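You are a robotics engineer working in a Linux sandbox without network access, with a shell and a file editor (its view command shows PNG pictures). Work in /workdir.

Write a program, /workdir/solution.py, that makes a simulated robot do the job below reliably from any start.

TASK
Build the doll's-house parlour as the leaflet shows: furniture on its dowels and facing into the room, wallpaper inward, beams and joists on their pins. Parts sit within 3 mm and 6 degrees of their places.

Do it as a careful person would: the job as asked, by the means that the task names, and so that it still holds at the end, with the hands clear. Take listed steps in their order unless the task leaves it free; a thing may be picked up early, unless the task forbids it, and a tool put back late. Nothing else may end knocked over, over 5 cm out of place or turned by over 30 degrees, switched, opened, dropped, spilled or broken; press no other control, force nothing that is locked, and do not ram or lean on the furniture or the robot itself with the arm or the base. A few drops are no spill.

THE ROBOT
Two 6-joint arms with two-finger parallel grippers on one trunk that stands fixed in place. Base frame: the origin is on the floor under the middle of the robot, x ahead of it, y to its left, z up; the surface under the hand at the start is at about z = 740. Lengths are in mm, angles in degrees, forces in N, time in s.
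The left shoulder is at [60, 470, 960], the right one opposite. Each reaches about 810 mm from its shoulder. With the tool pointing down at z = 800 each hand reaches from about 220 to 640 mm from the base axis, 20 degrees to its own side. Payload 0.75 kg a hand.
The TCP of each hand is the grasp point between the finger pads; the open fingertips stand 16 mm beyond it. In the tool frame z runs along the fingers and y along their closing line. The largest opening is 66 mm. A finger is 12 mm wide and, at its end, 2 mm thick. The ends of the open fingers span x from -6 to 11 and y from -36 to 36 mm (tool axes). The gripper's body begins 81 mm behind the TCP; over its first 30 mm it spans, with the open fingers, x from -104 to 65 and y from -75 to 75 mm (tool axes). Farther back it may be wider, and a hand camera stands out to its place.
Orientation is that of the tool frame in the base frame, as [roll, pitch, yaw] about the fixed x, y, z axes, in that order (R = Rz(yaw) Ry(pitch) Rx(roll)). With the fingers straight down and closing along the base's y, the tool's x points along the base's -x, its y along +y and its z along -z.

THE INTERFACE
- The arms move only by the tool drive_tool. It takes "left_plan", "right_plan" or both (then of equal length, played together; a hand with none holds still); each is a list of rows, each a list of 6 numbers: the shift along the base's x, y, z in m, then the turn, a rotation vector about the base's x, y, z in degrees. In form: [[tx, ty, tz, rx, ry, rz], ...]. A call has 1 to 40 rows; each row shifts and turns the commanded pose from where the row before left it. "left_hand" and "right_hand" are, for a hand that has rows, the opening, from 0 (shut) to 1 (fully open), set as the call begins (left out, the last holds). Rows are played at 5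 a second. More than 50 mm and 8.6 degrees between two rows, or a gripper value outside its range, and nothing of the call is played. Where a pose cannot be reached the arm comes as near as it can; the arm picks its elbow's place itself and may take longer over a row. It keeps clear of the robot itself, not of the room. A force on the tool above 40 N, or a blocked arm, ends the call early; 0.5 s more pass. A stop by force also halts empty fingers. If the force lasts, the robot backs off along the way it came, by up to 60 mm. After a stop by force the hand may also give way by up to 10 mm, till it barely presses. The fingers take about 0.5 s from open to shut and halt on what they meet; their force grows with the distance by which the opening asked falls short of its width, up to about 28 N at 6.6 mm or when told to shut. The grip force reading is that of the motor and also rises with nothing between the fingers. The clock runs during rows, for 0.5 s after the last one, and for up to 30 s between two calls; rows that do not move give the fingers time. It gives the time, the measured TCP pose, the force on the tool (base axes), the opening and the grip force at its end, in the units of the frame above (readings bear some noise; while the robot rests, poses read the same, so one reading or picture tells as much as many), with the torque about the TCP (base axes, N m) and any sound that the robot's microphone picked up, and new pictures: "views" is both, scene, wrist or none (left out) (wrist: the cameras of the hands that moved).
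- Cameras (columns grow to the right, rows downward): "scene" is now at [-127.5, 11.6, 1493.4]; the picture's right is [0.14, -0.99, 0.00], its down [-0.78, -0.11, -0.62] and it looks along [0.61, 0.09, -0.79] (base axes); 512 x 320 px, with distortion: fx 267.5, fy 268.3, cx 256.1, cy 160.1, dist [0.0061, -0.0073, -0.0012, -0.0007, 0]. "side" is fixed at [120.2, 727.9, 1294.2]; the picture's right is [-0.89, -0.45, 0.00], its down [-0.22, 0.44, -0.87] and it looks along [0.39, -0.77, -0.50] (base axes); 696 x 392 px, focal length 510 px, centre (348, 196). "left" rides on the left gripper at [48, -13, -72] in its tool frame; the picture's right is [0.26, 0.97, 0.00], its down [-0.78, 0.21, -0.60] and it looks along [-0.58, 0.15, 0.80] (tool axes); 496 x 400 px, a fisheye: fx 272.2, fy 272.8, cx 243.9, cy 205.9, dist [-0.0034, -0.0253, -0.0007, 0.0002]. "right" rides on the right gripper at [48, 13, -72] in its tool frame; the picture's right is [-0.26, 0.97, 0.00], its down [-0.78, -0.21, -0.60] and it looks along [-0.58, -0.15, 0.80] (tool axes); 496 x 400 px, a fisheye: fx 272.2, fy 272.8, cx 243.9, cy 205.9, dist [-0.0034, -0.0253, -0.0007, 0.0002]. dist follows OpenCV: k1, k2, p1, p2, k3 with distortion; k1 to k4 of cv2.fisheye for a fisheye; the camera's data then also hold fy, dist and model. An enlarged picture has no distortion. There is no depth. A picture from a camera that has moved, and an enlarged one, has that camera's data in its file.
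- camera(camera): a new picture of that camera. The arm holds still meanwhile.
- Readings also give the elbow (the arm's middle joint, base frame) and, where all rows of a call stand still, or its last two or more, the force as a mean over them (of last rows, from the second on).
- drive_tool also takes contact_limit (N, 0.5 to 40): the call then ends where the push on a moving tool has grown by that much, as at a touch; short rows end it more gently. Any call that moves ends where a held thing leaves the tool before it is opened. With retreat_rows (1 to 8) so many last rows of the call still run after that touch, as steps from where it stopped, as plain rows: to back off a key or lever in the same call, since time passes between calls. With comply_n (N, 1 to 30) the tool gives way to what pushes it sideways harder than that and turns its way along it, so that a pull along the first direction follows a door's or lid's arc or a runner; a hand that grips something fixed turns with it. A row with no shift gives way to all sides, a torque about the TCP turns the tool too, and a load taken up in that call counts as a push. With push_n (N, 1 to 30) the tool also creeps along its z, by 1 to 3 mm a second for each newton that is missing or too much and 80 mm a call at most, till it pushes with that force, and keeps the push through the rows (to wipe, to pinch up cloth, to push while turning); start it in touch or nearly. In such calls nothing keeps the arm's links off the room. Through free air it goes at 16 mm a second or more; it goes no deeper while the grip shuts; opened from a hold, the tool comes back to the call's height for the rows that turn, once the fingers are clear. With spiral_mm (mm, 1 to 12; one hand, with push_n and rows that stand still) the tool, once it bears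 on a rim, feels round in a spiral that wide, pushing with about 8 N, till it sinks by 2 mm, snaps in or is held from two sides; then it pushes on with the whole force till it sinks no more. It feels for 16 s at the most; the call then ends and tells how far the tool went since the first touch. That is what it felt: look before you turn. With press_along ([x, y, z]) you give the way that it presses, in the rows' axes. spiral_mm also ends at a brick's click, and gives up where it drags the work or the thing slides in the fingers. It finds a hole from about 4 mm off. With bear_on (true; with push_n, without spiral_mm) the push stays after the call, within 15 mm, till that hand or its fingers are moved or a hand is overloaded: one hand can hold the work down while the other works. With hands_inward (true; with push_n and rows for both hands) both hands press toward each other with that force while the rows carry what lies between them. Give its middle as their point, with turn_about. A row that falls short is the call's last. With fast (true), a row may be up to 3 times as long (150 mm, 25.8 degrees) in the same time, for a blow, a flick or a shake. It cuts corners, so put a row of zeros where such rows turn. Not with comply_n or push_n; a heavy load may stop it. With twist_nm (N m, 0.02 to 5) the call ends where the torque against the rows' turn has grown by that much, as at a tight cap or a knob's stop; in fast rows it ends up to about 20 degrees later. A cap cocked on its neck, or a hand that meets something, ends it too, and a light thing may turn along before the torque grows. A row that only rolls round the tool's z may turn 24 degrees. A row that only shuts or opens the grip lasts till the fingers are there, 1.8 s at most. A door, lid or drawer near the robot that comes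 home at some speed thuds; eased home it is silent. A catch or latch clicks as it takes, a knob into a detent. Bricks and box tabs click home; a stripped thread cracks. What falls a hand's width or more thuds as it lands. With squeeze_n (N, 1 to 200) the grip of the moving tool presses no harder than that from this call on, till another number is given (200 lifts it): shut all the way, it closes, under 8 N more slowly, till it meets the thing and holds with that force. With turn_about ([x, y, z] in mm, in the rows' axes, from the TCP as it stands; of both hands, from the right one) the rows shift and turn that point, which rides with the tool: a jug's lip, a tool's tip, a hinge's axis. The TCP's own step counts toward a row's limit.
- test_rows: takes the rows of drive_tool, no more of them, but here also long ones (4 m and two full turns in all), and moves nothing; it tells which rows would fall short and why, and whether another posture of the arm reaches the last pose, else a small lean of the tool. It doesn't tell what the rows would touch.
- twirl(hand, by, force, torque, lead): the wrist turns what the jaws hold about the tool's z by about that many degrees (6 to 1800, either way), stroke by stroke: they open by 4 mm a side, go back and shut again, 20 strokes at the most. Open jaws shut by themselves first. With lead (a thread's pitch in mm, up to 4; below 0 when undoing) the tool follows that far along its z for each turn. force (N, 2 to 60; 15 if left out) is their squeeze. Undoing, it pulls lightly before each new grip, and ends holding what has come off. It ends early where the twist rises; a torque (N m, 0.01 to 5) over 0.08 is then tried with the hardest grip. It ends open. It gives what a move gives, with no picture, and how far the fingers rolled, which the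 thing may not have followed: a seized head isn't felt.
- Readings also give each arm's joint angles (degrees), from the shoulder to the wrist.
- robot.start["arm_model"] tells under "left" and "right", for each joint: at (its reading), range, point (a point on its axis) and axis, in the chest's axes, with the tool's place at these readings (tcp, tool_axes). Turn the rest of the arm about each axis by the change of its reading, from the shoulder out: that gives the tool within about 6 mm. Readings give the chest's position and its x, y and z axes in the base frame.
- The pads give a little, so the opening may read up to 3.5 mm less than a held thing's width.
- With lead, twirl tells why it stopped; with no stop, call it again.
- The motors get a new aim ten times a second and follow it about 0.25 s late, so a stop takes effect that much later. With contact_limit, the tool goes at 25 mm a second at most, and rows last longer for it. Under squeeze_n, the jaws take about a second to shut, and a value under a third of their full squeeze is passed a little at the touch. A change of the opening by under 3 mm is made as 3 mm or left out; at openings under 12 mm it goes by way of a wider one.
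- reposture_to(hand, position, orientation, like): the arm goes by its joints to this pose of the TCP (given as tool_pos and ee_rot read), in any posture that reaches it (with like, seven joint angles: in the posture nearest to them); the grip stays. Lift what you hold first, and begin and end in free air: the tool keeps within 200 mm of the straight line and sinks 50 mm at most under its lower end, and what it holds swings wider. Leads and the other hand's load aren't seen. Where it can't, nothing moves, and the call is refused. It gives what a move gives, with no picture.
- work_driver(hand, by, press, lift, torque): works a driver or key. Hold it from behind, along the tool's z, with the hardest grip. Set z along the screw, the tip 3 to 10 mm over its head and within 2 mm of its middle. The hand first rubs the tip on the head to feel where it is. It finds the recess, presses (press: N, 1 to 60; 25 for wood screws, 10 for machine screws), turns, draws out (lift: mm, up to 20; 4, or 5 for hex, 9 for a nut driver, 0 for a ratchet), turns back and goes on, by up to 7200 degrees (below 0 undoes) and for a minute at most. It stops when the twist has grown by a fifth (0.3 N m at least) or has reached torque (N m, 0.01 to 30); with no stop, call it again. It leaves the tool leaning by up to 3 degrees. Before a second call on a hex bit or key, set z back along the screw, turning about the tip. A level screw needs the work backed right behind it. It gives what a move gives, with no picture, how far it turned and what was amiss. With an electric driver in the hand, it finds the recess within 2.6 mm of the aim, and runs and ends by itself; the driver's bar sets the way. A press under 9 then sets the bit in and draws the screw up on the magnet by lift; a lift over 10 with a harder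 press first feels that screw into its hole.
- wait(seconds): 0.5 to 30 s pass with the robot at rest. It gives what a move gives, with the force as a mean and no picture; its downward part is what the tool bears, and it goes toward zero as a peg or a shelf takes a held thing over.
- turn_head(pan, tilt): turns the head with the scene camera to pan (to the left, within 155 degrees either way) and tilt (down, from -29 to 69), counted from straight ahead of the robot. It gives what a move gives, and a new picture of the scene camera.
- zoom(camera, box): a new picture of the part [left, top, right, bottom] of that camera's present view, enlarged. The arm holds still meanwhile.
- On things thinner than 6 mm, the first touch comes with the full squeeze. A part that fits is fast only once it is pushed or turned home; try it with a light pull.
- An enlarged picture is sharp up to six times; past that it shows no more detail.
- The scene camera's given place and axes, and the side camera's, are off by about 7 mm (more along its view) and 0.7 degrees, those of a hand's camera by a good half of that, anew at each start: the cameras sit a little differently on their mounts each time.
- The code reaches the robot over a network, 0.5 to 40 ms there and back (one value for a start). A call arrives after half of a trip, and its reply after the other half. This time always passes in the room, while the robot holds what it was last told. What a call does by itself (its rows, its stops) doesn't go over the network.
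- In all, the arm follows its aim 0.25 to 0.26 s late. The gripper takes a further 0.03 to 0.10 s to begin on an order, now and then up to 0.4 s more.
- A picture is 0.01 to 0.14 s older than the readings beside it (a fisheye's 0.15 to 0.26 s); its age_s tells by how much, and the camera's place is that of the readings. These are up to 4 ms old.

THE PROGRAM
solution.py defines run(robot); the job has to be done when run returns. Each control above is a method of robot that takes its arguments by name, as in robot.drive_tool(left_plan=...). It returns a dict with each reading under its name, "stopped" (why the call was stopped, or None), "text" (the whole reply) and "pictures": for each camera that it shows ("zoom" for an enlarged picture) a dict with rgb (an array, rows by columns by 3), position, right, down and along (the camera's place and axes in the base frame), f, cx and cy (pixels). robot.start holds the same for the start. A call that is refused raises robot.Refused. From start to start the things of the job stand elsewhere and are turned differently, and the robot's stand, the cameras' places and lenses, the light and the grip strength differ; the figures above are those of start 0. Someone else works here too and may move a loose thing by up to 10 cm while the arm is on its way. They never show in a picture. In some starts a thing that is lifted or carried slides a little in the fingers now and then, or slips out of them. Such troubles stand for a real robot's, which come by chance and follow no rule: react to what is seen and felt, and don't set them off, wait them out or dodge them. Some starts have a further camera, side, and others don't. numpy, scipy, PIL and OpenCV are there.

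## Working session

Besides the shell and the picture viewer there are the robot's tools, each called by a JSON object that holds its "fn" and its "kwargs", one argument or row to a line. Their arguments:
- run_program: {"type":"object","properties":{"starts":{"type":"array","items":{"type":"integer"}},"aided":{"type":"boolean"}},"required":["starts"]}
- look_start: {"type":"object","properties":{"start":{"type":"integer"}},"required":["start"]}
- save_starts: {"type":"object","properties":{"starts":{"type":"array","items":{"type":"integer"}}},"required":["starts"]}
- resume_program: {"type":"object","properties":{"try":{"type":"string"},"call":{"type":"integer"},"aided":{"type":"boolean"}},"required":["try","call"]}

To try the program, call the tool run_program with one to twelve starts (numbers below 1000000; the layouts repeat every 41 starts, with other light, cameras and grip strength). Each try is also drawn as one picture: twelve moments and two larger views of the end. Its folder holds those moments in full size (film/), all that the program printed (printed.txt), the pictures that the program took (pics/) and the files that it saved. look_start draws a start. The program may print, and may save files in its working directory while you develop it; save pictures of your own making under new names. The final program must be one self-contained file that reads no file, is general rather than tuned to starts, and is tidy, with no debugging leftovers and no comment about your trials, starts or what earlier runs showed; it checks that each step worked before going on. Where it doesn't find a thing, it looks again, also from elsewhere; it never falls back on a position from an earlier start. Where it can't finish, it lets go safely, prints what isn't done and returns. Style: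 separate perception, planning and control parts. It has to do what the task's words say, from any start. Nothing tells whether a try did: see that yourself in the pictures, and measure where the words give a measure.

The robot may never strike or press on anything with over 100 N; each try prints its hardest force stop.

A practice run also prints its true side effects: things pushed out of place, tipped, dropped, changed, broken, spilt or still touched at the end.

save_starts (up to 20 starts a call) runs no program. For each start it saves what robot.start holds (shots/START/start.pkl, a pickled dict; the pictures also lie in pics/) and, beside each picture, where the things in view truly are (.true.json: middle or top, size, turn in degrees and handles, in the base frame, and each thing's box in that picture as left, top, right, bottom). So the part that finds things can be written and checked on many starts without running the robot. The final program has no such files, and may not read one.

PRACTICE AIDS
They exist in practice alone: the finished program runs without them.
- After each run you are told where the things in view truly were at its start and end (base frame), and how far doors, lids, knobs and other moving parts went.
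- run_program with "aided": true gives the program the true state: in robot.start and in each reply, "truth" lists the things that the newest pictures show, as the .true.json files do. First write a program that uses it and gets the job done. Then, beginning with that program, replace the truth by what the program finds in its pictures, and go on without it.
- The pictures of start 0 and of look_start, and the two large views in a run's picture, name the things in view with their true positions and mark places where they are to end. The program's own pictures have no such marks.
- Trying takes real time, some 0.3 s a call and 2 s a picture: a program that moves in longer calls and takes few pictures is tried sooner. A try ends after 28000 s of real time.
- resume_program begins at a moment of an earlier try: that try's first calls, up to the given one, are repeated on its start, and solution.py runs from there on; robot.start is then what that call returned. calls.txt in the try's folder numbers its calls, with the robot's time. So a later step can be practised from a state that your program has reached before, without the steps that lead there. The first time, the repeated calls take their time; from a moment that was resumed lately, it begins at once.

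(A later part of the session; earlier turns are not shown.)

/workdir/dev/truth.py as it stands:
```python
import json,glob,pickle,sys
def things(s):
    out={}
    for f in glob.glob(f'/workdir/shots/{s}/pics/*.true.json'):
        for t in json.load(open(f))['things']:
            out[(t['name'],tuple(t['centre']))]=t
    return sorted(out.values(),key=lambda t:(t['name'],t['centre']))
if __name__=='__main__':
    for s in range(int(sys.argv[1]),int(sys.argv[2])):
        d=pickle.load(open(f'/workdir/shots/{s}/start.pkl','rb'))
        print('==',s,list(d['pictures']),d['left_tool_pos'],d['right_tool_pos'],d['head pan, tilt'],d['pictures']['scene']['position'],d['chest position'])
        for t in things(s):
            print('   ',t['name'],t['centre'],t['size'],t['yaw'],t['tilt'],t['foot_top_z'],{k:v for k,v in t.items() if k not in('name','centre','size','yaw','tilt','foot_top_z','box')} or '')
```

```bash
cd /workdir && cat src/25_search.py src/26_eyes.py src/27_finder.py
```

```text
# ======================================================================================
# Perception: finding parts wherever and however they lie
# ======================================================================================

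def resting_turns(kind):
    """The rotations in which a part can rest on a level surface, one of each set that look alike."""
    shape, kept = SHAPES[kind], np.zeros((0, 3, 3))
    planes = np.unique(ConvexHull(shape.points).equations.round(5), axis=0)
    step = min(np.degrees(9 / shape.radius), 15)
    for plane in sorted(planes, key=lambda p: p[2]):
        height = -plane[:3] @ shape.centre - plane[3]
        slant = np.linalg.norm(np.cross(planes[:, :3], plane[:3]), axis=1)
        margins = -(planes[:, :3] @ (shape.centre + height * plane[:3]) + planes[:, 3])[slant > 0.01] / slant[slant > 0.01]
        if margins.min() > 0.08 * height:
            down = Rotation.align_vectors([-Z], [plane[:3]])[0].as_matrix()
            for yaw in np.linspace(0, 360, 4 * int(90 / step + 1), endpoint=False):
                alike = turn(yaw * Z) @ down @ SYMMETRIES[kind][:, :3, :3]
                if not (np.einsum("aij,bij->ab", kept, alike) > 1 + 2 * np.cos(np.radians(0.7 * step))).any():
                    kept = np.vstack([kept, alike[:1]])
    return kept


RESTING_TURNS = Book(resting_turns)


def surface(bodies, xy, way=1):
    """Heights at which some bodies are first met from above (or from below); nan where they aren't."""
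    eye = np.r_[xy.mean(0), 4000 * way]
    rays = unit(np.c_[xy, np.zeros(len(xy))] - eye)
    hits = Hits(bodies, eye, rays)
    return np.where(hits.body >= 0, eye[2] + hits.distance * rays[:, 2], np.nan)


def settled(shape, at, ground, tipping=0.0):
    """The poses into which a part would sink on the ground; more than one if it is near tipping."""
    corners, centre = apply(at, shape.points), apply(at, shape.centre)
    low, high = corners.min(0), corners.max(0)
    xy = np.array(list(itertools.product(*[np.arange(low[k] + 0.4, high[k], 1.7) for k in (0, 1)])))
    lift = np.nan_to_num(surface(ground, xy), nan=BENCH_TOP) - surface([Body("", shape, at)], xy, -1)
    cloud = np.c_[xy - centre[:2], lift][np.isfinite(lift)]
    planes = ConvexHull(np.vstack([cloud, cloud[::7] - 99 * Z]), qhull_options="QJ").equations
    planes = planes[planes[:, 2] > 0.85]
    poses = [shifted(at, cloud[:, 2].max() * Z)] if not len(planes) else []
    for offset in tipping * np.array([(0, 0), (1, 0), (-1, 0), (0, 1), (0, -1)] if len(planes) else np.zeros((0, 2))):
        plane = planes[(-(planes[:, :2] @ offset + planes[:, 3]) / planes[:, 2]).argmin()]
        tilt = np.degrees(np.cross(Z, plane[:3])) if plane[2] < 0.9995 else np.zeros(3)
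        rest = motion(np.r_[0, 0, -plane[3] / plane[2], tilt], centre) @ at
        if all(np.linalg.norm(gap(rest, other)) > 4 for other in poses):
            poses.append(rest)
    return poses


def on_free_bench(points):
    return (points[..., 0] > BENCH_X[0]) & (points[..., 0] < MAT_X[1] + 28) & (np.abs(points[..., 1]) < BENCH_Y - 30)


def likeness(seen, expected):
    """From 0 to 1: how well tones match, allowing for light and shade."""
    light = np.maximum(np.abs(seen[..., 0] - expected[..., 0] + 0.12) - 0.33, 0) / 0.25
    warmth = seen[..., 1:] - expected[..., 1:]
    return np.exp(-0.5 * (light ** 2 + (warmth[..., 0] / 0.075) ** 2 + ((warmth[..., 1] - warmth[..., 0]) / 0.1) ** 2))


class Evidence:
    """What a view shows beyond the things already known, for trying out guesses at a part's pose."""

    DIRECTIONS = np.array([(np.cos(a), np.sin(a)) for a in np.arange(8) * np.pi / 8], np.float32)

    def __init__(self, view, known):
        self.view, size = view, tuple(view.size.tolist())
        grid = np.stack(np.meshgrid(*[np.arange(0.5, n, 2) for n in size]), -1)
        hits = Hits(list(known) + view.masks, view.pose[:3, 3], view.rays(grid.reshape(-1, 2)))

        def image(values):
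            return cv2.resize(np.float32(values).reshape(*grid.shape[:2], -1), size, interpolation=cv2.INTER_NEAREST)

        tones = tone(cv2.GaussianBlur(view.rgb, (0, 0), 0.9)).astype(np.float32)
        self.tones, expected = tones, tone(hits.colour)
        misfit = view.sample(grid, tones).reshape(-1, 3) - expected
        on_mat, on_bench = ((hits.albedo == colour).all(1) & (hits.normal[:, 2] > 0.9) for colour in (GREEN, BENCH))
        tint = np.median(misfit[on_mat if on_mat.sum() > 300 else hits.body >= 0], 0)
        if on_bench.sum() > 300:
            expected[on_bench] += np.median(misfit[on_bench], 0) - tint
        self.tones, expected = tones - np.float32(tint), image(np.nan_to_num(expected))
        near = [np.roll(expected, shift, (0, 1)) for shift in ((0, 0), (2, 0), (-2, 0), (0, 2), (0, -2))]
        self.explained = np.max([likeness(self.tones, tones) for tones in near], 0)
        self.shaded = np.maximum(self.explained, 0.6 * likeness(self.tones, expected + np.float32((-0.6, 0.01, 0.02))))
        self.depth = image(np.where(hits.trust > 0, hits.distance, 0) * view.inside(grid.reshape(-1, 2)))
        self.searched = image((hits.trust > 0) & on_free_bench(self.at_height(grid.reshape(-1, 2), BENCH_TOP)))
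        self.known_edges = cv2.dilate(np.float32(np.abs(cv2.Laplacian(expected, -1)).max(2) > 0.1), np.ones((5, 5)))
        slopes = np.stack([cv2.Sobel(tones * np.float32((1, 1.5, 1)), -1, *order) for order in ((1, 0), (0, 1))], -1) / 8
        power = ((slopes @ self.DIRECTIONS.T) ** 2).sum(2)
        total = (slopes ** 2).sum((2, 3))[..., None] + 1e-9
        self.edges = np.float32((power / total) ** 3 * total / (total + 0.035 ** 2) * (1 - 0.4 * self.known_edges[..., None]))
        self.widened = {}

    def _scale(self, point):
        return self.view.focal[0] / np.linalg.norm(point - self.view.pose[:3, 3])

    def at_height(self, pixels, height):
        rays, eye = self.view.rays(pixels), self.view.pose[:3, 3]
        return eye + rays * (height - eye[2]) / np.minimum(rays[..., 2:], -0.05)

    def spots(self, shape, count):
        """(Strength, point) where something of a part's colours shows that nothing known accounts for."""
        colours = np.unique(shape.colours, axis=0)
        fits = np.max([likeness(self.tones, tone(c * shade)) for c in colours for shade in (1, SHADE)], 0)
        busy = cv2.blur(self.edges.max(2) * (1 - self.known_edges), (5, 5))
        strange = np.maximum(1 - self.shaded, 1.5 * np.maximum(busy - 0.25, 0)) * self.searched
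        scale = self._scale(self.at_height(self.view.size / 2, 0))
        heat, found = cv2.GaussianBlur(np.float32(fits * strange), (0, 0), 9 * scale), []
        for _ in range(count):
            _, strength, _, pixel = cv2.minMaxLoc(heat)
            found.append((strength, self.at_height(pixel, 10)))
            cv2.circle(heat, pixel, int(0.9 * shape.radius * scale), 0, -1)
        return found

    def test(self, shape, at, reach=0.0, step=1.0, toll=0.0):
        """The best (score, pose) of a part moved across the view by up to reach mm, at steps of that size.

        The toll is taken off the score as far as the part is in plain sight.
        """
        view, body = self.view, Body("", shape, at)
        scale, corners = self._scale(body.middle), view.project(apply(at, shape.points))
        if not view.inside(corners, -reach * scale).any() or corners.min() < -2000:
            return 0.0, at
        pitch = shape.radius / 11
        outline = Outline(view, [body], (), max(pitch * scale, 2), 160)
        inner = np.stack(np.meshgrid(*[np.arange(a, b, pitch * scale) for a, b in zip(corners.min(0), corners.max(0))]), -1).reshape(-1, 2)
        hits = Hits([body], view.pose[:3, 3], view.rays(inner))
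        inner, distance, tones = inner[hits.body == 0], hits.distance[hits.body == 0], tone(hits.colour[hits.body == 0])
        steps = np.arange(-(reach // step), reach // step + 1) * step * scale
        shifts = np.stack(np.meshgrid(steps, steps), -1).reshape(-1, 1, 2)
        width = 2 * int(0.6 * step * scale + 0.7) + 1
        if width not in self.widened:
            self.widened[width] = cv2.dilate(self.edges, np.ones((width, width)))

        def look(pixels, distances):
            columns, rows = np.clip(np.rint(pixels + shifts), 0, view.size - 1).astype(int).transpose(2, 0, 1)
            return rows, columns, self.depth[rows, columns] > distances - 6 - 0.7 * min(reach, 20)

        rows, columns, seen = look(inner, distance)
        gain = likeness(self.tones[rows, columns], np.float32(tones)) - np.maximum(self.shaded[rows, columns], 0.35)
        colour = (gain * seen).sum(1) - 100 * toll * seen.sum(1) / max(len(inner), 1)
        rows, columns, seen = look(outline.pixels, outline.distance)
        edges = self.widened[width][rows, columns, np.abs(outline.across @ self.DIRECTIONS.T).argmax(1)]
        scores = (colour + 1.6 * ((edges - 0.22 - 0.012 * width) * seen) @ np.sqrt(outline.trust)) / 100
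        pixel = view.project(body.middle) + shifts[scores.argmax(), 0]
        return scores.max(), shifted(at, self.at_height(pixel, body.middle[2]) - body.middle) if reach else at

    def guesses(self, kind, spot, ground):
        """The few likeliest poses of a part about some point, each resting on the ground."""
        shape, eye = SHAPES[kind], self.view.pose[:3, 3]
        level = np.nan_to_num(surface(ground, spot[None, :2]), nan=BENCH_TOP)[0].clip(BENCH_TOP, FLOOR_TOP)
        tried = []
        for R in RESTING_TURNS[kind]:
            middle = self.at_height(self.view.project(spot), level + (R @ shape.middle)[2] - (shape.points @ R[2]).min())
            tried.append(self.test(shape, pose(middle - R @ shape.middle, R), 0.75 * shape.radius, max(shape.radius / 18, 2)))
        tried = [self.test(shape, at, shape.radius / 7, 1.2) for _, at in sorted(tried, key=lambda t: -t[0])[:30]]
        found = []
        for _, at in sorted(tried, key=lambda t: -t[0])[:9]:
            for _ in range(2):
                middle = apply(at, shape.middle)
                rise = apply(settled(shape, at, ground)[0], shape.middle)[2] - middle[2]
                at = shifted(at, (eye - middle) * np.clip(rise, -15, 15) / (eye - middle)[2])
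            for rest in settled(shape, at, ground, 6):
                found += [self.test(shape, turned, 4, 1) for turned in
                          (motion(np.r_[0, 0, 0, angle * Z], apply(rest, shape.middle)) @ rest for angle in np.array([-1, 0, 1]) * 170 / shape.radius)]
        return distinct(kind, [(score + 0.15 * (lean_of(at) < 25), at) for score, at in found
                               if on_free_bench(apply(at, shape.middle))], 5)


def difference(kind, A, B):
    """How far a part's corners lie apart at two poses, its symmetries allowed for."""
    shape = SHAPES[kind]
    corners = np.c_[brick(*zip(shape.low, shape.high)), np.ones(8)].T
    return np.linalg.norm(A @ corners - B @ SYMMETRIES[kind] @ corners, axis=1).max(1).min()


def distinct(kind, scored, count):
    """The best of some (score, pose) that differ from each other."""
    kept = []
    for score, at in sorted(scored, key=lambda entry: -entry[0]):
        if len(kept) < count and all(difference(kind, at, other) > 7 for _, other in kept):
            kept.append((score, at))
    return kept


class Eyes:
    """Takes pictures, and corrects the world by them."""

    def __init__(self, link, world, head_view):
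        self.link, self.world, self.head_view = link, world, head_view
        self.head_view.doubt = repivot(spread_of((1, 1, 2), 0.15), np.zeros(3), head_view.pose[:3, 3])
        self.mounts, self.lenses = {}, {}

    def calibrate(self, hand, replies):
        """Find how a hand's camera sits on it, from pictures of its fingers at several openings."""
        views = [View(reply["pictures"][hand.name]) for reply in replies]
        given = inverse(hand.read_tool) @ views[-1].read_pose
        fingers = [[Body("finger", FINGERS[s], pose((0, s * reply[hand.name + "_opening"] / 2, 0))) for s in (-1, 1)]
                   for reply in replies]
        for view in views:
            view.pose = given

        def move(M):
            for view in views:
                view.pose = inverse(M) @ view.pose

        fit = align(lambda: [Outline(v, f, (), 3) for v, f in zip(views, fingers)], move, given[:3, 3], spread_of(4, 0.4), 6)
        good = fit is not None and fit.share > 0.4
        self.mounts[hand], self.lenses[hand] = views[0].pose if good else given, views[0]
        return good

    def _settle(self, view, doubt, others, carried=()):
        """Correct a view's pose by the fixtures in it. Returns the Fit, or None if they don't show."""
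        before, view.doubt = view.pose, doubt
        fit = locate_camera(view, FIXTURES, others, doubt, carried)
        if fit is None or fit.count < 20 or fit.share < 0.3:
            view.pose = before
            return None
        view.doubt = np.linalg.inv(np.linalg.inv(doubt) + fit.information / 4)
        return fit

    def from_hand(self, hand, reply=None):
        """A view from a hand's camera; this also corrects the reckoning of that arm."""
        world = self.world
        view = View((reply or self.link.call("camera", camera=hand.name))["pictures"][hand.name])
        view.pose = before = world.tool(hand) @ self.mounts[hand]
        load, pivot = world.load(hand), before[:3, 3]
        carried = world.finger_masks(hand) + ([Body(load.name, load.shape, load.pose)] if load else [])
        others = [p for p in world.parts if p is not load] + world.arm_masks(world.other(hand))
        fit = self._settle(view, world.reckoning.doubt(hand.side, hand.q, pivot), others, carried)
        if fit:
            world.reckoning.learn(hand.side, hand.q, pivot, gap(before, view.pose), fit.information / 8)
            world.refresh()
        view.masks = world.finger_masks(hand) + world.arm_masks(world.other(hand))
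        return view

    def from_head(self, points, border=12):
        """An enlarged view from the head, of the region round some points."""
        head, world = self.head_view, self.world
        pixels = head.project(points)
        half = max((np.ptp(pixels, axis=0) / 2 + border) / head.size).clip(0.5 / 5.5, 0.5) * head.size
        middle = np.clip((pixels.min(0) + pixels.max(0)) / 2, half, head.size - half)
        reply = self.link.call("zoom", camera="scene", box=np.rint(np.r_[middle - half, middle + half]).astype(int).tolist())
        view = View(reply["pictures"]["zoom"])
        view.pose = head.pose @ inverse(head.read_pose) @ view.read_pose
        view.masks = [mask for hand in world.hands for mask in world.arm_masks(hand)]
        self._settle(view, head.doubt, world.parts + view.masks)
        return view

    def _outline(self, view, part):
        return Outline(view, [part], FIXTURES + [p for p in self.world.parts if p is not part] + view.masks, 3.0, 500)

    def measure(self, part, views, doubt=None):
        """Correct a part's pose by some views. Returns the Fit, or None if they don't show the part there."""
        before, pivot = part.pose, part.middle

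        def move(M):
            part.pose = M @ part.pose

        fit = align(lambda: [self._outline(view, part) for view in views], move, pivot,
                    part.doubt if doubt is None else doubt, slack_of=lambda view: view.slack(pivot))
        if fit is None or fit.count < 12 or fit.share < 0.35:
            part.pose = before
            return None
        if part.holder:
            self.world.attach(part, part.holder)
        return fit

    def _information(self, view, part):
        """What a view would tell of a part's pose, as an inverse covariance about its middle."""
        outline = self._outline(view, part)
        J = outline.jacobian(part.middle)
        gram = (J.T * outline.trust * np.clip(np.nan_to_num(np.abs(outline.step).max(1), nan=0.2) / 0.5, 0, 1) ** 2) @ J / 2
        return np.linalg.inv(np.eye(6) + gram @ view.slack(part.middle)) @ gram

    def best_vantage(self, hand, vantages, part, views):
        """Of some (cost, tool pose), the pose from which a hand's camera adds most to the views of a part's foot."""
        world, low, high = self.world, part.shape.low, part.shape.high
        known = np.linalg.inv(spread_of(2, 2)) + sum(self._information(view, part) for view in views)
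        feet = apply(part.pose, [(low[0], 0, low[2]), (high[0], 0, low[2])])

        def blur(vantage):
            cost, tool = vantage
            view, fingers = copy.copy(self.lenses[hand]), world.finger_masks(hand, tool)
            view.pose, view.masks = tool @ self.mounts[hand], fingers + world.arm_masks(world.other(hand))
            J = Outline(view, FIXTURES, world.parts + view.masks, 16, 150).jacobian(view.pose[:3, 3])
            view.doubt = np.linalg.inv(np.linalg.inv(spread_of(1, 0.25)) + J.T @ J / 3)
            doubt = np.linalg.inv(known + self._information(view, part))
            return sum(np.sqrt(np.diag(repivot(doubt, part.middle, foot))[:3] @ (1, 1, 0.4)) for foot in feet) + 0.03 * cost

        return min(vantages, key=blur)[1]


STANDING = spread_of((2.5, 2.5, 0.7), (1, 2, 4))
WALLS = ("door wall", "window wall", "long wall")

# What each slot of the racks and rails may hold, in the order in which the head sees them.
SLOTS = ([[("post", upright(-145, y, 14, -90))] for y in (194, 246, 298, 350)]
         + [[(kind, upright(x, 272, 0, yaw)) for yaw in (-90, 90) for kind in WALLS] for x in (-45, 25, 95)]
         + [[(kind, upright(x, -275, 7.8, -90))] for kind, x in (("joist", -37), ("joist", 6), ("beam", 54), ("beam", 102))])

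# The parts of the kit, those first that are least easily taken for others.
INVENTORY = {"long wall": 1, "door wall": 1, "window wall": 1, "table": 1, "fireplace": 1, "beam": 2,
             "post": 4, "clock": 1, "armchair": 1, "joist": 2, "dresser": 1}


def flipped(part):
    """The poses of a part turned about or over, in which it may look much the same."""
    return [part.pose @ motion(np.r_[0, 0, 0, 180 * axis], part.shape.middle) for axis in (X, Y, Z)]


class Finder:
    """Finds the parts, and notices when one has gone from where it was."""

    SURE, LIKELY = 1.1, 0.45

    def __init__(self, world, eyes):
        self.world, self.eyes = world, eyes

    def missing(self):
        return [kind for kind, count in INVENTORY.items()
                for _ in range(count - sum(part.name == kind for part in self.world.parts))]

    def overview(self):
        return [self.eyes.from_head(brick((-240, 150), ys, (0, 60))) for ys in ((-650, -100), (-270, 270), (100, 650))]

    def _others(self, part=None):
        return FIXTURES + [p for p in self.world.parts if p is not part]

    def _fit_best(self, part, evidence, guesses, doubt):
        """Fit a part at some (bonus, pose) to some views, and leave it at the best. Returns its score."""
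        before, fitted = part.pose, []
        for bonus, part.pose in guesses:
            if self.eyes.measure(part, [e.view for e in evidence], doubt):
                fitted.append((bonus + sum(e.test(part.shape, part.pose)[0] for e in evidence), part.pose))
        score, part.pose = max(fitted, key=lambda entry: entry[0], default=(-1.0, before))
        if part.holder:
            self.world.attach(part, part.holder)
        return score

    def locate(self, part, views, doubt, rivals=()):
        """Measure a part, trying also those of some rival poses that look about as likely. Returns its score."""
        evidence, shape = [Evidence(view, self._others(part)) for view in views], part.shape
        rough = [(sum(e.test(shape, at, 3, 1.4)[0] for e in evidence), at) for at in (part.pose, *rivals)]
        own = rough[0][0]
        likely = [(0, at) for score, at in distinct(part.name, rough, 4)
                  if score > own - 0.25 * abs(own) and difference(part.name, at, part.pose) > 5]
        return self._fit_best(part, evidence, [(0.1 + 0.04 * abs(own), part.pose)] + likely[:3], doubt)

    def _adopt(self, evidence, kind, poses):
        """Take a part into the world at the best of some poses, if the picture backs it well enough."""
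        part = Part(kind, np.eye(4), STANDING)
        score = self._fit_best(part, [evidence], [(-0.2 * (lean_of(at) > 25), at) for at in poses], STANDING)
        if score < self.LIKELY:
            return None
        self.world.parts.append(part)
        return part

    def check_slots(self):
        racks, rails = (self.eyes.from_head(brick(*span)) for span in (((-165, 100), (175, 370), (0, 120)), ((-50, 120), (-390, -160), (0, 20))))
        for slot in SLOTS:
            evidence = Evidence(racks if slot[0][1][1, 3] > 0 else rails, self._others())
            tried = {kind: [] for kind, _ in slot if kind in self.missing()}
            for kind, at in slot:
                ways = itertools.product(range(-96, 97, 12), (-8, -4, 0, 4, 8)) if kind in ("beam", "joist") else [(0, 0)]
                if kind in tried:
                    tried[kind] += [evidence.test(SHAPES[kind], at @ upright(along, 0, 0, yaw), 8, 1.5) for along, yaw in ways]
            if tried:
                kind = max(tried, key=lambda k: max(score for score, _ in tried[k]))
                poses = [at for _, at in distinct(kind, tried[kind], 2)]
                if kind in ("beam", "joist"):
                    poses += [rest for at in poses for rest in settled(SHAPES[kind], at, FIXTURES, 12)]
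                self._adopt(evidence, kind, poses)

    def search(self, kind, views):
        """Look for one part in some views, and take it into the world if it is found."""
        shape, ground = SHAPES[kind], self._others()
        spots = [(*spot, evidence) for evidence in (Evidence(view, ground) for view in views) for spot in evidence.spots(shape, 4)]
        tried, best = [], (0, None, None)
        for strength, spot, evidence in sorted(spots, key=lambda s: -s[0]):
            if len(tried) < 5 and best[0] < self.SURE and strength > 0.12 and all(np.linalg.norm(spot - s) > 0.45 * shape.radius for s in tried):
                tried.append(spot)
                guesses = evidence.guesses(kind, spot, ground)
                if guesses and guesses[0][0] > best[0]:
                    best = guesses[0][0], guesses, evidence
        score, guesses, evidence = best
        if score < 0.6 * self.LIKELY:
            return None
        middle = apply(guesses[0][1], shape.middle)
        if not evidence.view.fisheye:
            evidence = Evidence(self.eyes.from_head(middle + np.array(brick(*[both(shape.radius)] * 3))), ground)
        if score < self.SURE:
            guesses = distinct(kind, guesses + evidence.guesses(kind, middle, ground), 7)
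        return self._adopt(evidence, kind, [at for _, at in guesses])

    def find_missing(self, views):
        found = [self.search(kind, views) for kind in self.missing()]
        return [part for part in found if part]

    def score(self, part, view, reach=2.5):
        """Above 0 as far as a view shows a part where it should be, below 0 as far as it shows it gone."""
        return Evidence(view, self._others(part)).test(part.shape, part.pose, reach, 1.2, 0.15)[0]

    def gone(self, parts, views):
        """Those of some parts that the views show gone."""
        return [part for part in parts if sum(self.score(part, view) for view in views
                                              if view.inside(view.project(part.middle))) < -0.05]
```

```bash
cd /workdir && cat src/20_vision.py src/24_kit.py; cat dev/lib.py dev/ed.py dev/mont.py; ls dev
```

```text
# ======================================================================================
# Perception: pictures, and fitting models to their edges
# ======================================================================================

class View:
    """One picture with its lens, and the camera's pose."""

    def __init__(self, picture):
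        axes = np.array([picture["right"], picture["down"], picture["along"]], float).T
        u, _, v = np.linalg.svd(axes)
        self.read_pose = pose(picture["position"], u @ v)
        self.pose = self.read_pose.copy()
        self.focal = np.array([picture["f"], picture.get("fy", picture["f"])], float)
        self.centre = np.array([picture["cx"], picture["cy"]], float)
        self.lens = np.array(picture.get("dist", np.zeros(5)), float)
        self.fisheye = picture.get("model") == "fisheye"
        self.rgb = np.asarray(picture["rgb"], np.float32)
        self.size = np.array(self.rgb.shape[1::-1])
        self.doubt, self.masks = np.zeros((6, 6)), []

    def slack(self, pivot):
        """Covariance, about pivot, of how far a model there may seem off in this view alone."""
        line = pivot - self.pose[:3, 3]
        slack = repivot(self.doubt, self.pose[:3, 3], pivot) + spread_of(0.08 + 0.1 * np.linalg.norm(line) / self.focal[0], 0.12)
        slack[:3, :3] += np.outer(line, line) * 0.008 ** 2
        return slack

    def _bend(self, xy):
        """Lens distortion of ideal picture coordinates."""
        k, r2 = self.lens, (xy ** 2).sum(-1, keepdims=True)
        if self.fisheye:
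            return xy * (1 + r2 * (k[0] + r2 * (k[1] + r2 * (k[2] + r2 * k[3]))))
        slant = k[[3, 2]]
        return (xy * (1 + r2 * (k[0] + r2 * (k[1] + r2 * k[4])))
                + 2 * xy * (xy @ slant)[..., None] + r2 * slant)

    def project(self, points):
        """Pixels of points; those behind the camera come out far outside the picture."""
        p = (np.asarray(points, float) - self.pose[:3, 3]) @ self.pose[:3, :3]
        r = np.hypot(p[..., :1], p[..., 1:2]) + 1e-9
        angle = np.arctan2(r, p[..., 2:])
        limit = 1.3 if self.fisheye or not self.lens.any() else 0.95
        xy = p[..., :2] / r * (angle if self.fisheye else np.tan(np.minimum(angle, limit)))
        return np.where(angle < limit, self._bend(xy) * self.focal + self.centre, -1e4)

    def rays(self, pixels):
        seen = (np.asarray(pixels, float) - self.centre) / self.focal
        xy = seen.copy()
        for _ in range(8 if self.lens.any() else 0):
            xy += seen - self._bend(xy)
        if self.fisheye:
            angle = np.linalg.norm(xy, axis=-1, keepdims=True) + 1e-9
            local = np.concatenate([xy / angle * np.sin(angle), np.cos(angle)], -1)
        else:
            local = unit(np.concatenate([xy, np.ones_like(xy[..., :1])], -1))
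        return local @ self.pose[:3, :3].T

    def inside(self, pixels, margin=4):
        ok = ((pixels > margin) & (pixels < self.size - 1 - margin)).all(-1)
        if self.fisheye:
            ok &= np.linalg.norm((pixels - self.centre) / self.focal, axis=-1) < 0.98
        return ok

    def sample(self, pixels, image=None):
        pixels = pixels.astype(np.float32)
        return cv2.remap(self.rgb if image is None else image, pixels[..., 0], pixels[..., 1],
                         cv2.INTER_LINEAR, borderMode=cv2.BORDER_REPLICATE)


SHADE = np.array([0.58, 0.56, 0.5])


class Hits:
    """What rays from one point meet first among some bodies."""

    def __init__(self, bodies, origin, rays):
        count = len(rays)
        nearness, self.trust = np.zeros(count), np.ones(count)
        self.body, self.face = np.full(count, -1), np.full(count, -1)
        self.normal, self.albedo = np.zeros((count, 3)), np.full((count, 3), np.nan)
        for index, body in enumerate(bodies):
            shape, R = body.shape, body.pose[:3, :3]
            towards = body.middle - origin
            reach = towards @ towards - shape.radius ** 2
            chosen = np.flatnonzero(rays @ towards > np.sqrt(reach)) if reach > 0 else np.arange(count)
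            if not len(chosen):
                continue
            near, face = shape.cast((origin - body.pose[:3, 3]) @ R, rays[chosen] @ R)
            first = near > nearness[chosen]
            chosen, face = chosen[first], face[first]
            nearness[chosen], self.body[chosen], self.face[chosen] = near[first], index, face
            self.normal[chosen] = shape.planes[face, :3] @ R.T
            self.albedo[chosen], self.trust[chosen] = shape.colours[face], shape.trust[face]
        self.distance = 1 / np.maximum(nearness, 1e-6)
        self.colour = self.albedo * (SHADE + (1 - SHADE) * np.maximum(self.normal[:, 2:], 0))


def tone(rgb):
    """Brightness and two hue values, in which exposure, colour cast and shade are offsets."""
    mix = np.array([[0.35, 0.45, 0.2], [1, -1, 0], [0.5, 0.5, -1]], np.float32)
    return np.log(np.maximum(rgb, 0) + 12) @ mix.T


class Outline:
    """Points on the visible edges of some bodies, with how each edge should look in a view."""

    def __init__(self, view, bodies, others=(), spacing=4.0, most=1200):
        self.view, eye = view, view.pose[:3, 3]
        found = [self._candidates(index, body, spacing) for index, body in enumerate(bodies)]
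        points, tangents, owner, trust, is_line, source = (np.concatenate(c) for c in zip(*found))
        pixels = view.project(points)
        keep = np.flatnonzero(view.inside(pixels))
        keep = keep[np.unique(np.linspace(0, len(keep) - 1, min(len(keep), 3 * most)).astype(int))]
        points, tangents, pixels, is_line = points[keep], tangents[keep], pixels[keep], is_line[keep]
        along = unit(view.project(points + 0.05 * tangents) - pixels)
        across = along[:, ::-1] * (1, -1)
        offsets = np.array([-2.6, -0.5, 0.5, 2.6])
        rays = view.rays(pixels + offsets[:, None, None] * across)
        hits = Hits(list(bodies) + list(others), eye, rays.reshape(-1, 3))
        colour, normal = hits.colour.reshape(4, -1, 3), hits.normal.reshape(4, -1, 3)
        distance = np.linalg.norm(points - eye, axis=1)
        nearest = hits.distance.reshape(4, -1)
        slack = 1 + 4 * distance / view.focal[0]
        own = (hits.body.reshape(4, -1) == owner[keep]) & (np.abs(nearest - distance) < 3 * slack)
        visible = own[1:3].any(0) & (nearest[1:3].min(0) > distance - 3 * slack)
        blocked = (hits.trust.reshape(4, -1) == 0).any(0)
        tones = tone(colour)
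        step = tones[2] - tones[1]
        unknown = np.isnan(step).any(1)
        differs = (unknown | (np.abs(step).max(1) > 0.06) | ((normal[1] * normal[2]).sum(1) < 0.6)
                   | (np.abs(nearest[1] - nearest[2]) > 6 * slack))
        change = np.nan_to_num(np.abs(tones[[0, 3]] - tones[[1, 2]])).max((0, 2))
        crowded = change > 0.08 + 0.25 * np.nan_to_num(np.abs(step).max(1))
        good = np.flatnonzero(visible & ~blocked & np.where(is_line, ~differs & ~crowded, differs))
        good = good[np.unique(np.linspace(0, len(good) - 1, min(len(good), most)).astype(int))]
        self.points, self.pixels, self.across = points[good], pixels[good], across[good]
        self.step, self.is_line, self.distance = step[good], is_line[good], distance[good]
        self.owner, self.source = owner[keep][good], source[keep][good]
        self.trust = trust[keep][good] * np.where(crowded[good], 0.35, 1)
        sheet = np.cross(rays[1], tangents)[good]
        self.gradient = sheet / ((sheet * (rays[2] - rays[1])[good]).sum(1) * self.distance + 1e-12)[:, None]

    def _candidates(self, index, body, spacing):
        shape, view = body.shape, self.view
        eye = apply(inverse(body.pose), view.pose[:3, 3])
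        facing = shape.planes[:, :3] @ eye + shape.planes[:, 3] > 0
        a, b = facing[shape.edges[:, 2]], facing[shape.edges[:, 3]]
        trust = shape.trust[shape.edges[:, 2]]
        chosen = np.flatnonzero(((a != b) | (a & shape.creased)) & (trust > 0))
        ends = np.vstack([shape.points[shape.edges[chosen, :2]], shape.lines])
        trust = np.r_[trust[chosen], np.full(len(shape.lines), 0.6)]
        name = np.r_[chosen, -1 - np.arange(len(shape.lines))]
        run = ends[:, 1] - ends[:, 0]
        sweep = np.arccos(np.clip((unit(ends[:, 0] - eye) * unit(ends[:, 1] - eye)).sum(1), -1, 1))
        count = np.floor(sweep * view.focal[0] / spacing + name * 0.618 % 1).astype(int)
        edge = np.repeat(np.arange(len(ends)), count)
        share = (np.arange(len(edge)) - np.repeat(np.cumsum(count) - count, count) + 0.5) / count[edge]
        return (apply(body.pose, ends[edge, 0] + share[:, None] * run[edge]),
                unit(run[edge]) @ body.pose[:3, :3].T, np.full(len(edge), index), trust[edge],
                name[edge] < 0, np.c_[name[edge], share])

    def __len__(self):
        return len(self.points)

    def search(self, reach):
        """Score, for each point, the places across its edge where the picture may show that edge."""
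        self.offsets = np.arange(-reach - 3, reach + 3.1, 0.5)
        grid = self.pixels[:, None] + self.offsets[:, None] * self.across[:, None]
        along = self.across[:, None, ::-1] * (1, -1)
        rgb = sum(self.view.sample(grid + k * along) for k in (-1.3, 0, 1.3)) / 3
        tones = tone(gaussian_filter1d(rgb, 1.0, axis=1))
        before, after = np.roll(tones, 4, 1), np.roll(tones, -4, 1)
        jump, expected = after - before, self.step[:, None]
        size = np.linalg.norm(jump * (1, 1.5, 1), axis=2)
        spread = (0.4, 0.1, 0.14) + 0.35 * np.abs(expected) + 0.06 * np.abs(expected[..., :1])
        misfit = np.nan_to_num((((jump - 0.85 * expected) / spread) ** 2).sum(2), nan=1.5)
        score = size ** 2 / (size ** 2 + 0.012) * np.exp(-0.35 * misfit)
        slope = np.linalg.norm(gaussian_filter1d(rgb, 1.3, axis=1, order=1), axis=2)
        if self.is_line.any():
            light = rgb[self.is_line].sum(2)
            slope[self.is_line] = -gaussian_filter1d(light - light.mean(1, keepdims=True), 2.6, axis=1,
                                                     order=2, truncate=6)
            ridge = np.maximum(tones - np.maximum(np.roll(tones, 6, 1), np.roll(tones, -6, 1)), 0)
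            ridge = ridge[self.is_line, :, 0]
            score[self.is_line] = ridge ** 2 / (ridge ** 2 + 0.0015)
        left, right = np.roll(slope, 1, 1), np.roll(slope, -1, 1)
        peak = (slope > left) & (slope >= right) & (np.abs(self.offsets) <= reach)
        self.score = np.where(peak & self.view.inside(grid, 1), score, 0)
        self.place = self.offsets + 0.25 * (left - right) / np.minimum(left + right - 2 * slope, -1e-6)
        return self

    def jacobian(self, pivot):
        """Pixels that each point moves across its edge per mm and per degree about pivot."""
        return np.c_[self.gradient, np.radians(np.cross(self.points - pivot, self.gradient))]

    def match(self, predicted, width):
        """For each point: where its edge lies, near the predicted offset, and how surely."""
        weight = self.score * np.exp(-0.5 * ((self.place - predicted[:, None]) / width) ** 2)
        weight = weight ** 2
        total = weight.sum(1)
        return (weight * self.place).sum(1) / (total + 1e-12), total / (total + 0.06)

    def support(self, predicted, width):
        """How well the picture backs each row of predicted offsets."""
        blurred = maximum_filter1d(self.score, 2 * int(width) + 1, axis=1)
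        blurred = gaussian_filter1d(blurred, max(width, 0.8), axis=1)
        blurred[:, [0, -1]] = 0
        index = np.clip(np.rint((predicted - self.offsets[0]) * 2), 0, len(self.offsets) - 1).astype(int)
        return blurred[np.arange(len(self)), index] @ self.trust


class Fit:
    """A rigid motion about a pivot that brings model edges onto picture edges.

    Slacks hold, for each outline, the covariance of what its view alone may be off by.
    """

    def __init__(self, outlines, slacks, pivot, prior, offset, widths, start):
        self.twist, self.own = start, np.zeros((len(outlines), 6))
        jacobians = [o.jacobian(pivot) for o in outlines]
        for width in widths:
            grams, pulls, self.counts = [], [], []
            for outline, J, slack, own in zip(outlines, jacobians, slacks, self.own):
                place, sure = outline.match(J @ (self.twist + own), width)
                weighted = J.T * sure * outline.trust / (1.5 * width ** 2)
                damping = np.linalg.inv(np.eye(6) + weighted @ J @ slack)
                grams.append(damping @ weighted @ J)
                pulls.append(damping @ weighted @ place)
                self.counts.append(float(sure @ outline.trust))
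            self.information = sum(grams)
            self.twist = np.linalg.solve(self.information + prior, sum(pulls) - prior @ offset)
            self.own = [slack @ (pull - gram @ self.twist) for slack, pull, gram in zip(slacks, pulls, grams)]
        self.covariance = np.linalg.inv(self.information + prior)
        self.count = sum(self.counts)
        self.share = self.count / max(sum(o.trust.sum() for o in outlines), 1e-6)
        self.motion = motion(self.twist, pivot)


def align(outline_of, move, pivot, covariance, rounds=4, slack_of=lambda view: np.zeros((6, 6))):
    """Fit edges, given the covariance of the motion about pivot that may be needed.

    outline_of() gives the present outlines and move(M) shifts the model by M.
    Returns the last Fit, or None where too little of the model is in view.
    """
    prior, total, fit = np.linalg.inv(covariance), np.eye(4), None
    doubt, random = covariance, np.random.default_rng(0)
    for _ in range(rounds):
        outlines = [o for o in outline_of() if len(o) >= 8]
        if not outlines:
            return None
        jacobians, slacks = [o.jacobian(pivot) for o in outlines], [slack_of(o.view) for o in outlines]
        J = np.vstack(jacobians)
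        spread = np.percentile(np.sqrt(((J @ doubt) * J).sum(1)), 80)
        loose = max(np.median(np.sqrt(((j @ slack) * j).sum(1))) for j, slack in zip(jacobians, slacks))
        for o in outlines:
            o.search(int(np.clip(2.6 * np.hypot(spread, loose) + 2, 4, 48)))
        offset = twist_of(total, pivot)
        starts, width = [np.zeros(6)], max(spread, 1.0)
        if spread > 1.5:
            starts, width = _likely_twists(outlines, jacobians, doubt, spread, random), 1.5 + spread / 12
        widths = np.geomspace(1.3 * np.hypot(width, min(loose, 2)), 0.7, 6)
        fits = [Fit(outlines, slacks, pivot, prior, offset, widths, start) for start in starts]
        fit = max(fits, key=lambda f: f.count - 0.5 * (offset + f.twist) @ prior @ (offset + f.twist))
        move(fit.motion)
        total = fit.motion @ total
        travel = np.percentile(np.abs(J @ fit.twist), 90)
        if travel < 0.7 and spread < 3:
            break
        doubt = doubt * min(1.0, (0.5 + 0.2 * travel) / max(spread, 1e-6)) ** 2
    return fit


def _likely_twists(outlines, jacobians, covariance, spread, random):
    """Search the motions that the covariance allows; returns the few best that differ."""
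    root, J = np.linalg.cholesky(covariance), np.vstack(jacobians)
    units = random.normal(size=(int(np.clip(250 * spread, 500, 4000)), 6)) * 1.15
    units[0] = 0
    best = units[:1]
    for share, width in ((0.3, 0.3), (0.12, 0.18), (0.05, 0.08), (0, 0.05)):
        twists = units @ root.T
        value = sum(o.support((twists @ j.T).astype(np.float32), max(1.0, width * spread * 2))
                    for o, j in zip(outlines, jacobians)) - (units ** 2).sum(1)
        best = units[np.argsort(-value)[:40]]
        units = np.vstack([best, np.repeat(best, 15, 0) + share * random.normal(size=(600, 6))])
    kept = []
    for twist in best @ root.T:
        if all(np.std(J @ (twist - other)) > 1.5 for other in kept):
            kept.append(twist)
    return kept[:4]


def spread_of(shift, angle):
    """Covariance of a motion from the deviations of its shifts and turns."""
    return np.diag(np.r_[np.broadcast_to(shift, 3), np.broadcast_to(angle, 3)].astype(float) ** 2)


def locate_camera(view, landmarks, others, covariance, carried=()):
    """Correct view.pose, and the bodies carried with the camera, by bodies whose poses are known."""
    def move(M):
        for thing in (view, *carried):
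            thing.pose = inverse(M) @ thing.pose

    return align(lambda: [Outline(view, landmarks, [*others, *carried])], move, view.pose[:3, 3].copy(), covariance)


def repivot(covariance, old, new):
    """The covariance of a motion about one pivot, as that about another."""
    A = np.eye(6)
    A[:3, 3:] = np.radians(np.cross(np.eye(3), new - old)).T
    return A @ covariance @ A.T


def find_kit(view):
    """The kit's pose in the frame of view.pose, from a picture of the whole bench; None if it isn't there."""
    cell = 6.0
    xs, ys = np.meshgrid(np.arange(-100, 1200, cell), np.arange(-900, 900, cell), indexing="ij")
    pixels = view.project(np.dstack([xs, ys, np.full_like(xs, 755)]))
    hues = np.ascontiguousarray(tone(view.sample(pixels))[..., 1:], np.float32)
    us, vs = np.meshgrid(np.arange(-432, 433, cell), np.arange(-432, 433, cell), indexing="ij")
    eye = np.array([0, 0, 5000.0])
    plan = Hits(FIXTURES, eye, unit(np.dstack([us, vs, 0 * us]).reshape(-1, 3) - eye))
    pattern = np.nan_to_num(tone(plan.colour)[:, 1:]).reshape(us.shape + (2,)).astype(np.float32)
    region = ((us > MAT_X[0] - 30) & (us < MAT_X[1] + 30) & (np.abs(vs) < MAT_Y[1] + 30)).astype(np.float32)
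    pattern = (pattern - pattern[region > 0].mean(0)) * region[..., None]
    best, middle = (0, None), (len(us) - 1) / 2
    for yaw in range(-90, 91, 5):
        turned = cv2.warpAffine(pattern, cv2.getRotationMatrix2D((middle, middle), yaw, 1), us.shape)
        _, score, _, (column, row) = cv2.minMaxLoc(cv2.matchTemplate(hues, turned, cv2.TM_CCORR))
        if score > best[0]:
            best = score, upright(xs[row, 0] + middle * cell, ys[0, column] + middle * cell, 750, yaw)
    if best[1] is None:
        return None
    read = view.pose
    view.pose = inverse(best[1]) @ read

    def move(M):
        view.pose = inverse(M) @ view.pose

    fit = align(lambda: [Outline(view, FIXTURES)], move, np.zeros(3), spread_of(9, (0.7, 0.7, 2)), rounds=6)
    if fit is None or fit.share < 0.4:
        return None
    level = turn(yaw_of(read @ inverse(view.pose)) * Z)
    return pose(read[:3, 3] - level @ view.pose[:3, 3], level)
import sys,glob,pickle,time,os,json
sys.path.insert(0,'/workdir/dev')
for _f in sorted(glob.glob('/workdir/src/*.py')): exec(compile(open(_f).read(),_f,'exec'))
from mont import mont
from truth import things
np.set_printoptions(precision=2,suppress=True,linewidth=170)
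def origin(s):
    w=[t for t in things(s) if 'post' in t['name']]
    return pose((w[0]['centre'][0]+145,w[0]['centre'][1]-194,750))
def start(s): return pickle.load(open(f'/workdir/shots/{s}/start.pkl','rb'))
def draw(view,outs,scale=2):
    im=cv2.resize(view.rgb[...,::-1].clip(0,255).astype(np.uint8),None,fx=scale,fy=scale,interpolation=cv2.INTER_CUBIC)
    for o in outs:
        if not len(o): continue
        o.search(4);pl,su=o.match(np.zeros(len(o)),0.8)
        for q,s in zip(o.pixels,su):
            cv2.circle(im,tuple(np.rint(((q+.5)*scale-.5)*4).astype(int)),3,(0,255,0) if s>0.5 else (0,0,255),-1,cv2.LINE_AA,2)
    return im
gam=lambda im:(255*(im/255.)**0.6).astype(np.uint8)
KINDS={'fireplace':'fireplace','dresser':'dresser','clock':'clock','armchair':'armchair','table':'table','post':'post','long wall':'long wall','door':'door wall','window':'window wall','beam':'beam','joist':'joist'}
def pointing(az,tilt,roll=0): return turn(az*Z)@turn(-tilt*Y)@np.diag([-1.,1,-1])@turn(roll*Z)
class FakeHand:
    def __init__(s,n):
        s.name,s.side,s.opening=n,SIDES[n],66;s.q=backward(s.side,pose((330,480*s.side,1040),pointing(0,0)))
def fake_world(s):
    K=origin(s);w=World(K,[FakeHand(n) for n in SIDES])
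    for t in things(s):
        k=next(v for n,v in KINDS.items() if n in t['name']);R=turn(t['yaw']*Z)
        w.parts.append(Part(k,pose(np.array(t['centre'])-K[:3,3]-R@SHAPES[k].middle,R),spread_of(2,2)))
    return w
def gdesc(h,P=np.eye(4)):
    T=P@h.grasp;z=T[:3,2];return '%s w%.0f at%s tilt%.0f az%.0f'%(h.hand.name[0],h.width,apply(h.grasp,PAD).round().astype(int),np.degrees(np.arccos(-z[2])),np.degrees(np.arctan2(z[1],z[0])))
exec(open('/workdir/dev/state.py').read())
def load(run,call=None):
    run=glob.glob('/workdir/runs/%03d_*'%run)[0];call=call or max(int(f[:-4]) for f in os.listdir(run+'/st'));steps=leaflet_steps()
    return unpack(pickle.load(open('%s/st/%d.pkl'%(run,call),'rb')),None,steps),steps
import re
def sub(f,a,b,n=1):
    f='/workdir/'+f;s=open(f).read(); assert a in s,(f,a); assert n==0 or s.count(a)==1,(f,a,s.count(a)); open(f,'w').write(s.replace(a,b))
def between(f,a,b,new):
    """replace from the start of a up to (not including) b"""
    f='/workdir/'+f;s=open(f).read();i=s.index(a);j=s.index(b,i+1) if b else len(s);open(f,'w').write(s[:i]+new+s[j:])
import sys,cv2,numpy as np
def mont(files,out,cols=3,scale=1.0,labels=None):
    ims=[cv2.imread(f) if isinstance(f,str) else f for f in files]
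    if scale!=1: ims=[cv2.resize(i,None,fx=scale,fy=scale,interpolation=cv2.INTER_AREA if scale<1 else cv2.INTER_CUBIC) for i in ims]
    h=max(i.shape[0] for i in ims);w=max(i.shape[1] for i in ims)
    rows=(len(ims)+cols-1)//cols
    M=np.zeros((rows*h,cols*w,3),np.uint8)
    for k,i in enumerate(ims):
        r,c=divmod(k,cols);M[r*h:r*h+i.shape[0],c*w:c*w+i.shape[1]]=i
        lab=labels[k] if labels else (files[k].split('/')[-1] if isinstance(files[k],str) else '')
        cv2.putText(M,str(lab),(c*w+3,r*h+14),cv2.FONT_HERSHEY_SIMPLEX,0.45,(0,255,255),1)
    cv2.imwrite(out,M)
if __name__=='__main__':
    mont(sys.argv[4:],sys.argv[1],int(sys.argv[2]),float(sys.argv[3]))
P.json
a1.py
a2.py
a3.py
a4.py
a5.py
a6.py
ba.pkl
ba.py
base.py
c1.py
c2.py
d1.py
e2.py
e3.py
e4.py
e5.py
e6.py
ed.py
f1.py
f2.py
f3.py
f4.py
lf.py
lf2.py
lg.sh
lib.py
mont.py
overlays
p1.py
plot.py
pm.py
r1.py
res.sh
resume.txt
s0.py
s1.py
s2.py
s3.py
s4.py
s5.py
s6.py
s7.py
s8.py
spy.py
state.py
sv.py
t.py
t2.py
t3.py
truth.py
util.py
worlds
x1.py
x2.py
x3.py
x4.py
x5.py
x6.py
```

{"fn": "run_program", "kwargs": {
  "starts": [24,0]
}}

```text
start 24: the program ran to its end; ended at 1342 s after 715 calls; force stops 0; side effects: none; picture: runs/023_start24/film.png
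truly, at the start (base frame, mm): model fireplace middle [346.0, -299.0, 776.0], turned 102.0 degrees; model dresser middle [361.0, -440.0, 789.0], turned 173.0 degrees; model longcase clock middle [418.0, -432.0, 792.0], turned -90.0 degrees; round model table middle [334.0, -216.0, 766.0], turned -37.0 degrees; model armchair middle [408.0, -326.0, 772.0], turned -171.0 degrees; slotted corner post middle [365.0, 270.0, 819.0], turned -90.0 degrees; slotted corner post middle [365.0, 218.0, 819.0], turned -90.0 degrees; slotted corner post middle [365.0, 166.0, 819.0], turned -90.0 degrees; slotted corner post middle [365.0, 114.0, 819.0], turned -90.0 degrees; long wall panel middle [606.0, 192.0, 804.0], turned -90.0 degrees; window wall panel middle [537.0, 192.0, 804.0], turned -90.0 degrees; door wall panel middle [463.0, 192.0, 804.0], turned -90.0 degrees; long ceiling beam middle [612.0, -355.0, 767.0], turned -90.0 degrees; pale ceiling joist middle [516.0, -356.0, 762.0], turned -90.0 degrees; long ceiling beam middle [564.0, -355.0, 767.0], turned -90.0 degrees; pale ceiling joist middle [474.0, -355.0, 762.0], turned -90.0 degrees
truly, at the end (base frame, mm): model fireplace middle [563.0, -79.0, 794.0], turned -90.0 degrees; model dresser middle [562.0, -19.0, 807.0], turned -90.0 degrees; model longcase clock middle [564.0, -143.0, 810.0], turned -90.0 degrees; round model table middle [493.0, -48.0, 784.0], turned -52.0 degrees; model armchair middle [497.0, -121.0, 790.0], turned -125.0 degrees; slotted corner post middle [446.0, 20.0, 823.0], turned -90.0 degrees; slotted corner post middle [446.0, -180.0, 823.0], turned -90.0 degrees; slotted corner post middle [577.0, -179.0, 823.0], turned -90.0 degrees; slotted corner post middle [576.0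, 21.0, 823.0], turned -90.0 degrees; long wall panel middle [576.0, -79.0, 822.0], turned -90.0 degrees; window wall panel middle [511.0, 21.0, 822.0], turned 0.0 degrees; door wall panel middle [512.0, -179.0, 822.0], turned -180.0 degrees; long ceiling beam middle [446.0, -79.0, 887.0], turned 90.0 degrees; pale ceiling joist middle [511.0, -43.0, 892.0], turned -180.0 degrees; long ceiling beam middle [576.0, -79.0, 887.0], turned -90.0 degrees; pale ceiling joist middle [511.0, -115.0, 892.0], turned -180.0 degrees
Trying again: the right arm stopped: stopped in row 6 (right hand): the held thing left the tool; the commanded pose is now the measured one
Trying again: the fingers missed the post
Trying again: the fingers missed the post
Trying again: the fingers missed the post
Trying again: the door wall lies otherwise than was thought
[] c715 cpu 311 wall 1590

start 0: the program crashed; ended at 216 s after 99 calls; force stops 0; side effects: rb fire on the floor; picture: runs/023_start0/film.png
truly, at the start (base frame, mm): model fireplace middle [436.0, -81.0, 776.0], turned 46.0 degrees; model dresser middle [442.0, -399.0, 779.0], turned 26.0 degrees; model longcase clock middle [468.0, -332.0, 792.0], turned -90.0 degrees; round model table middle [380.0, -183.0, 766.0], turned -89.0 degrees; model armchair middle [444.0, -211.0, 772.0], turned -165.0 degrees; slotted corner post middle [415.0, 370.0, 819.0], turned -90.0 degrees; slotted corner post middle [415.0, 318.0, 819.0], turned -90.0 degrees; slotted corner post middle [415.0, 266.0, 819.0], turned -90.0 degrees; slotted corner post middle [415.0, 214.0, 819.0], turned -90.0 degrees; long wall panel middle [656.0, 292.0, 804.0], turned -90.0 degrees; window wall panel middle [587.0, 292.0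, 804.0], turned -90.0 degrees; door wall panel middle [513.0, 292.0, 804.0], turned -90.0 degrees; long ceiling beam middle [662.0, -255.0, 767.0], turned -90.0 degrees; pale ceiling joist middle [566.0, -256.0, 762.0], turned -90.0 degrees; long ceiling beam middle [614.0, -255.0, 767.0], turned -90.0 degrees; pale ceiling joist middle [523.0, -255.0, 762.0], turned -90.0 degrees
truly, at the end (base frame, mm): model fireplace middle [332.0, -294.0, 24.0], turned -32.0 degrees; model dresser middle [442.0, -399.0, 779.0], turned 26.0 degrees; model longcase clock middle [468.0, -332.0, 792.0], turned -90.0 degrees; round model table middle [380.0, -183.0, 766.0], turned -90.0 degrees; model armchair middle [444.0, -211.0, 772.0], turned -165.0 degrees; slotted corner post middle [415.0, 370.0, 819.0], turned -90.0 degrees; slotted corner post middle [415.0, 318.0, 819.0], turned -90.0 degrees; slotted corner post middle [415.0, 266.0, 819.0], turned -90.0 degrees; slotted corner post middle [415.0, 214.0, 819.0], turned -90.0 degrees; long wall panel middle [656.0, 292.0, 804.0], turned -90.0 degrees; window wall panel middle [587.0, 292.0, 804.0], turned -90.0 degrees; door wall panel middle [513.0, 292.0, 804.0], turned -90.0 degrees; long ceiling beam middle [662.0, -255.0, 767.0], turned -90.0 degrees; pale ceiling joist middle [566.0, -256.0, 762.0], turned -90.0 degrees; long ceiling beam middle [614.0, -255.0, 767.0], turned -90.0 degrees; pale ceiling joist middle [523.0, -255.0, 762.0], turned -90.0 degrees
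Trying again: the fireplace has shifted in the fingers
Trying again: no clear way for the left hand
Trying again: no clear way for the left hand
Trying again: no clear way for the left hand
Trying again: no clear way for the left hand
Trying again: no clear way for the left hand
Trying again: no clear way for the left hand
Stopped: no clear way for the left hand
Traceback (most recent call last):
  File "solution.py", line 2624, in run
    if B: dump();B.withdraw()
                 ~~~~~~~~~~^^
  File "solution.py", line 2486, in withdraw
    self.mover.rest(hand)
    ~~~~~~~~~~~~~~~^^^^^^
  File "solution.py", line 2138, in rest
    hand.follow(self._readings(hand, route[0]))
    ~~~~~~~~~~~^^^^^^^^^^^^^^^^^^^^^^^^^^^^^^^^
  File "solution.py", line 2055, in follow
    raise Trouble(f"the {self.name} arm stopped: {reply['stopped']}")
<run_path>.Trouble: the right arm stopped: stopped in row 22 (right hand): the held thing left the tool; the commanded pose is now the measured one
```

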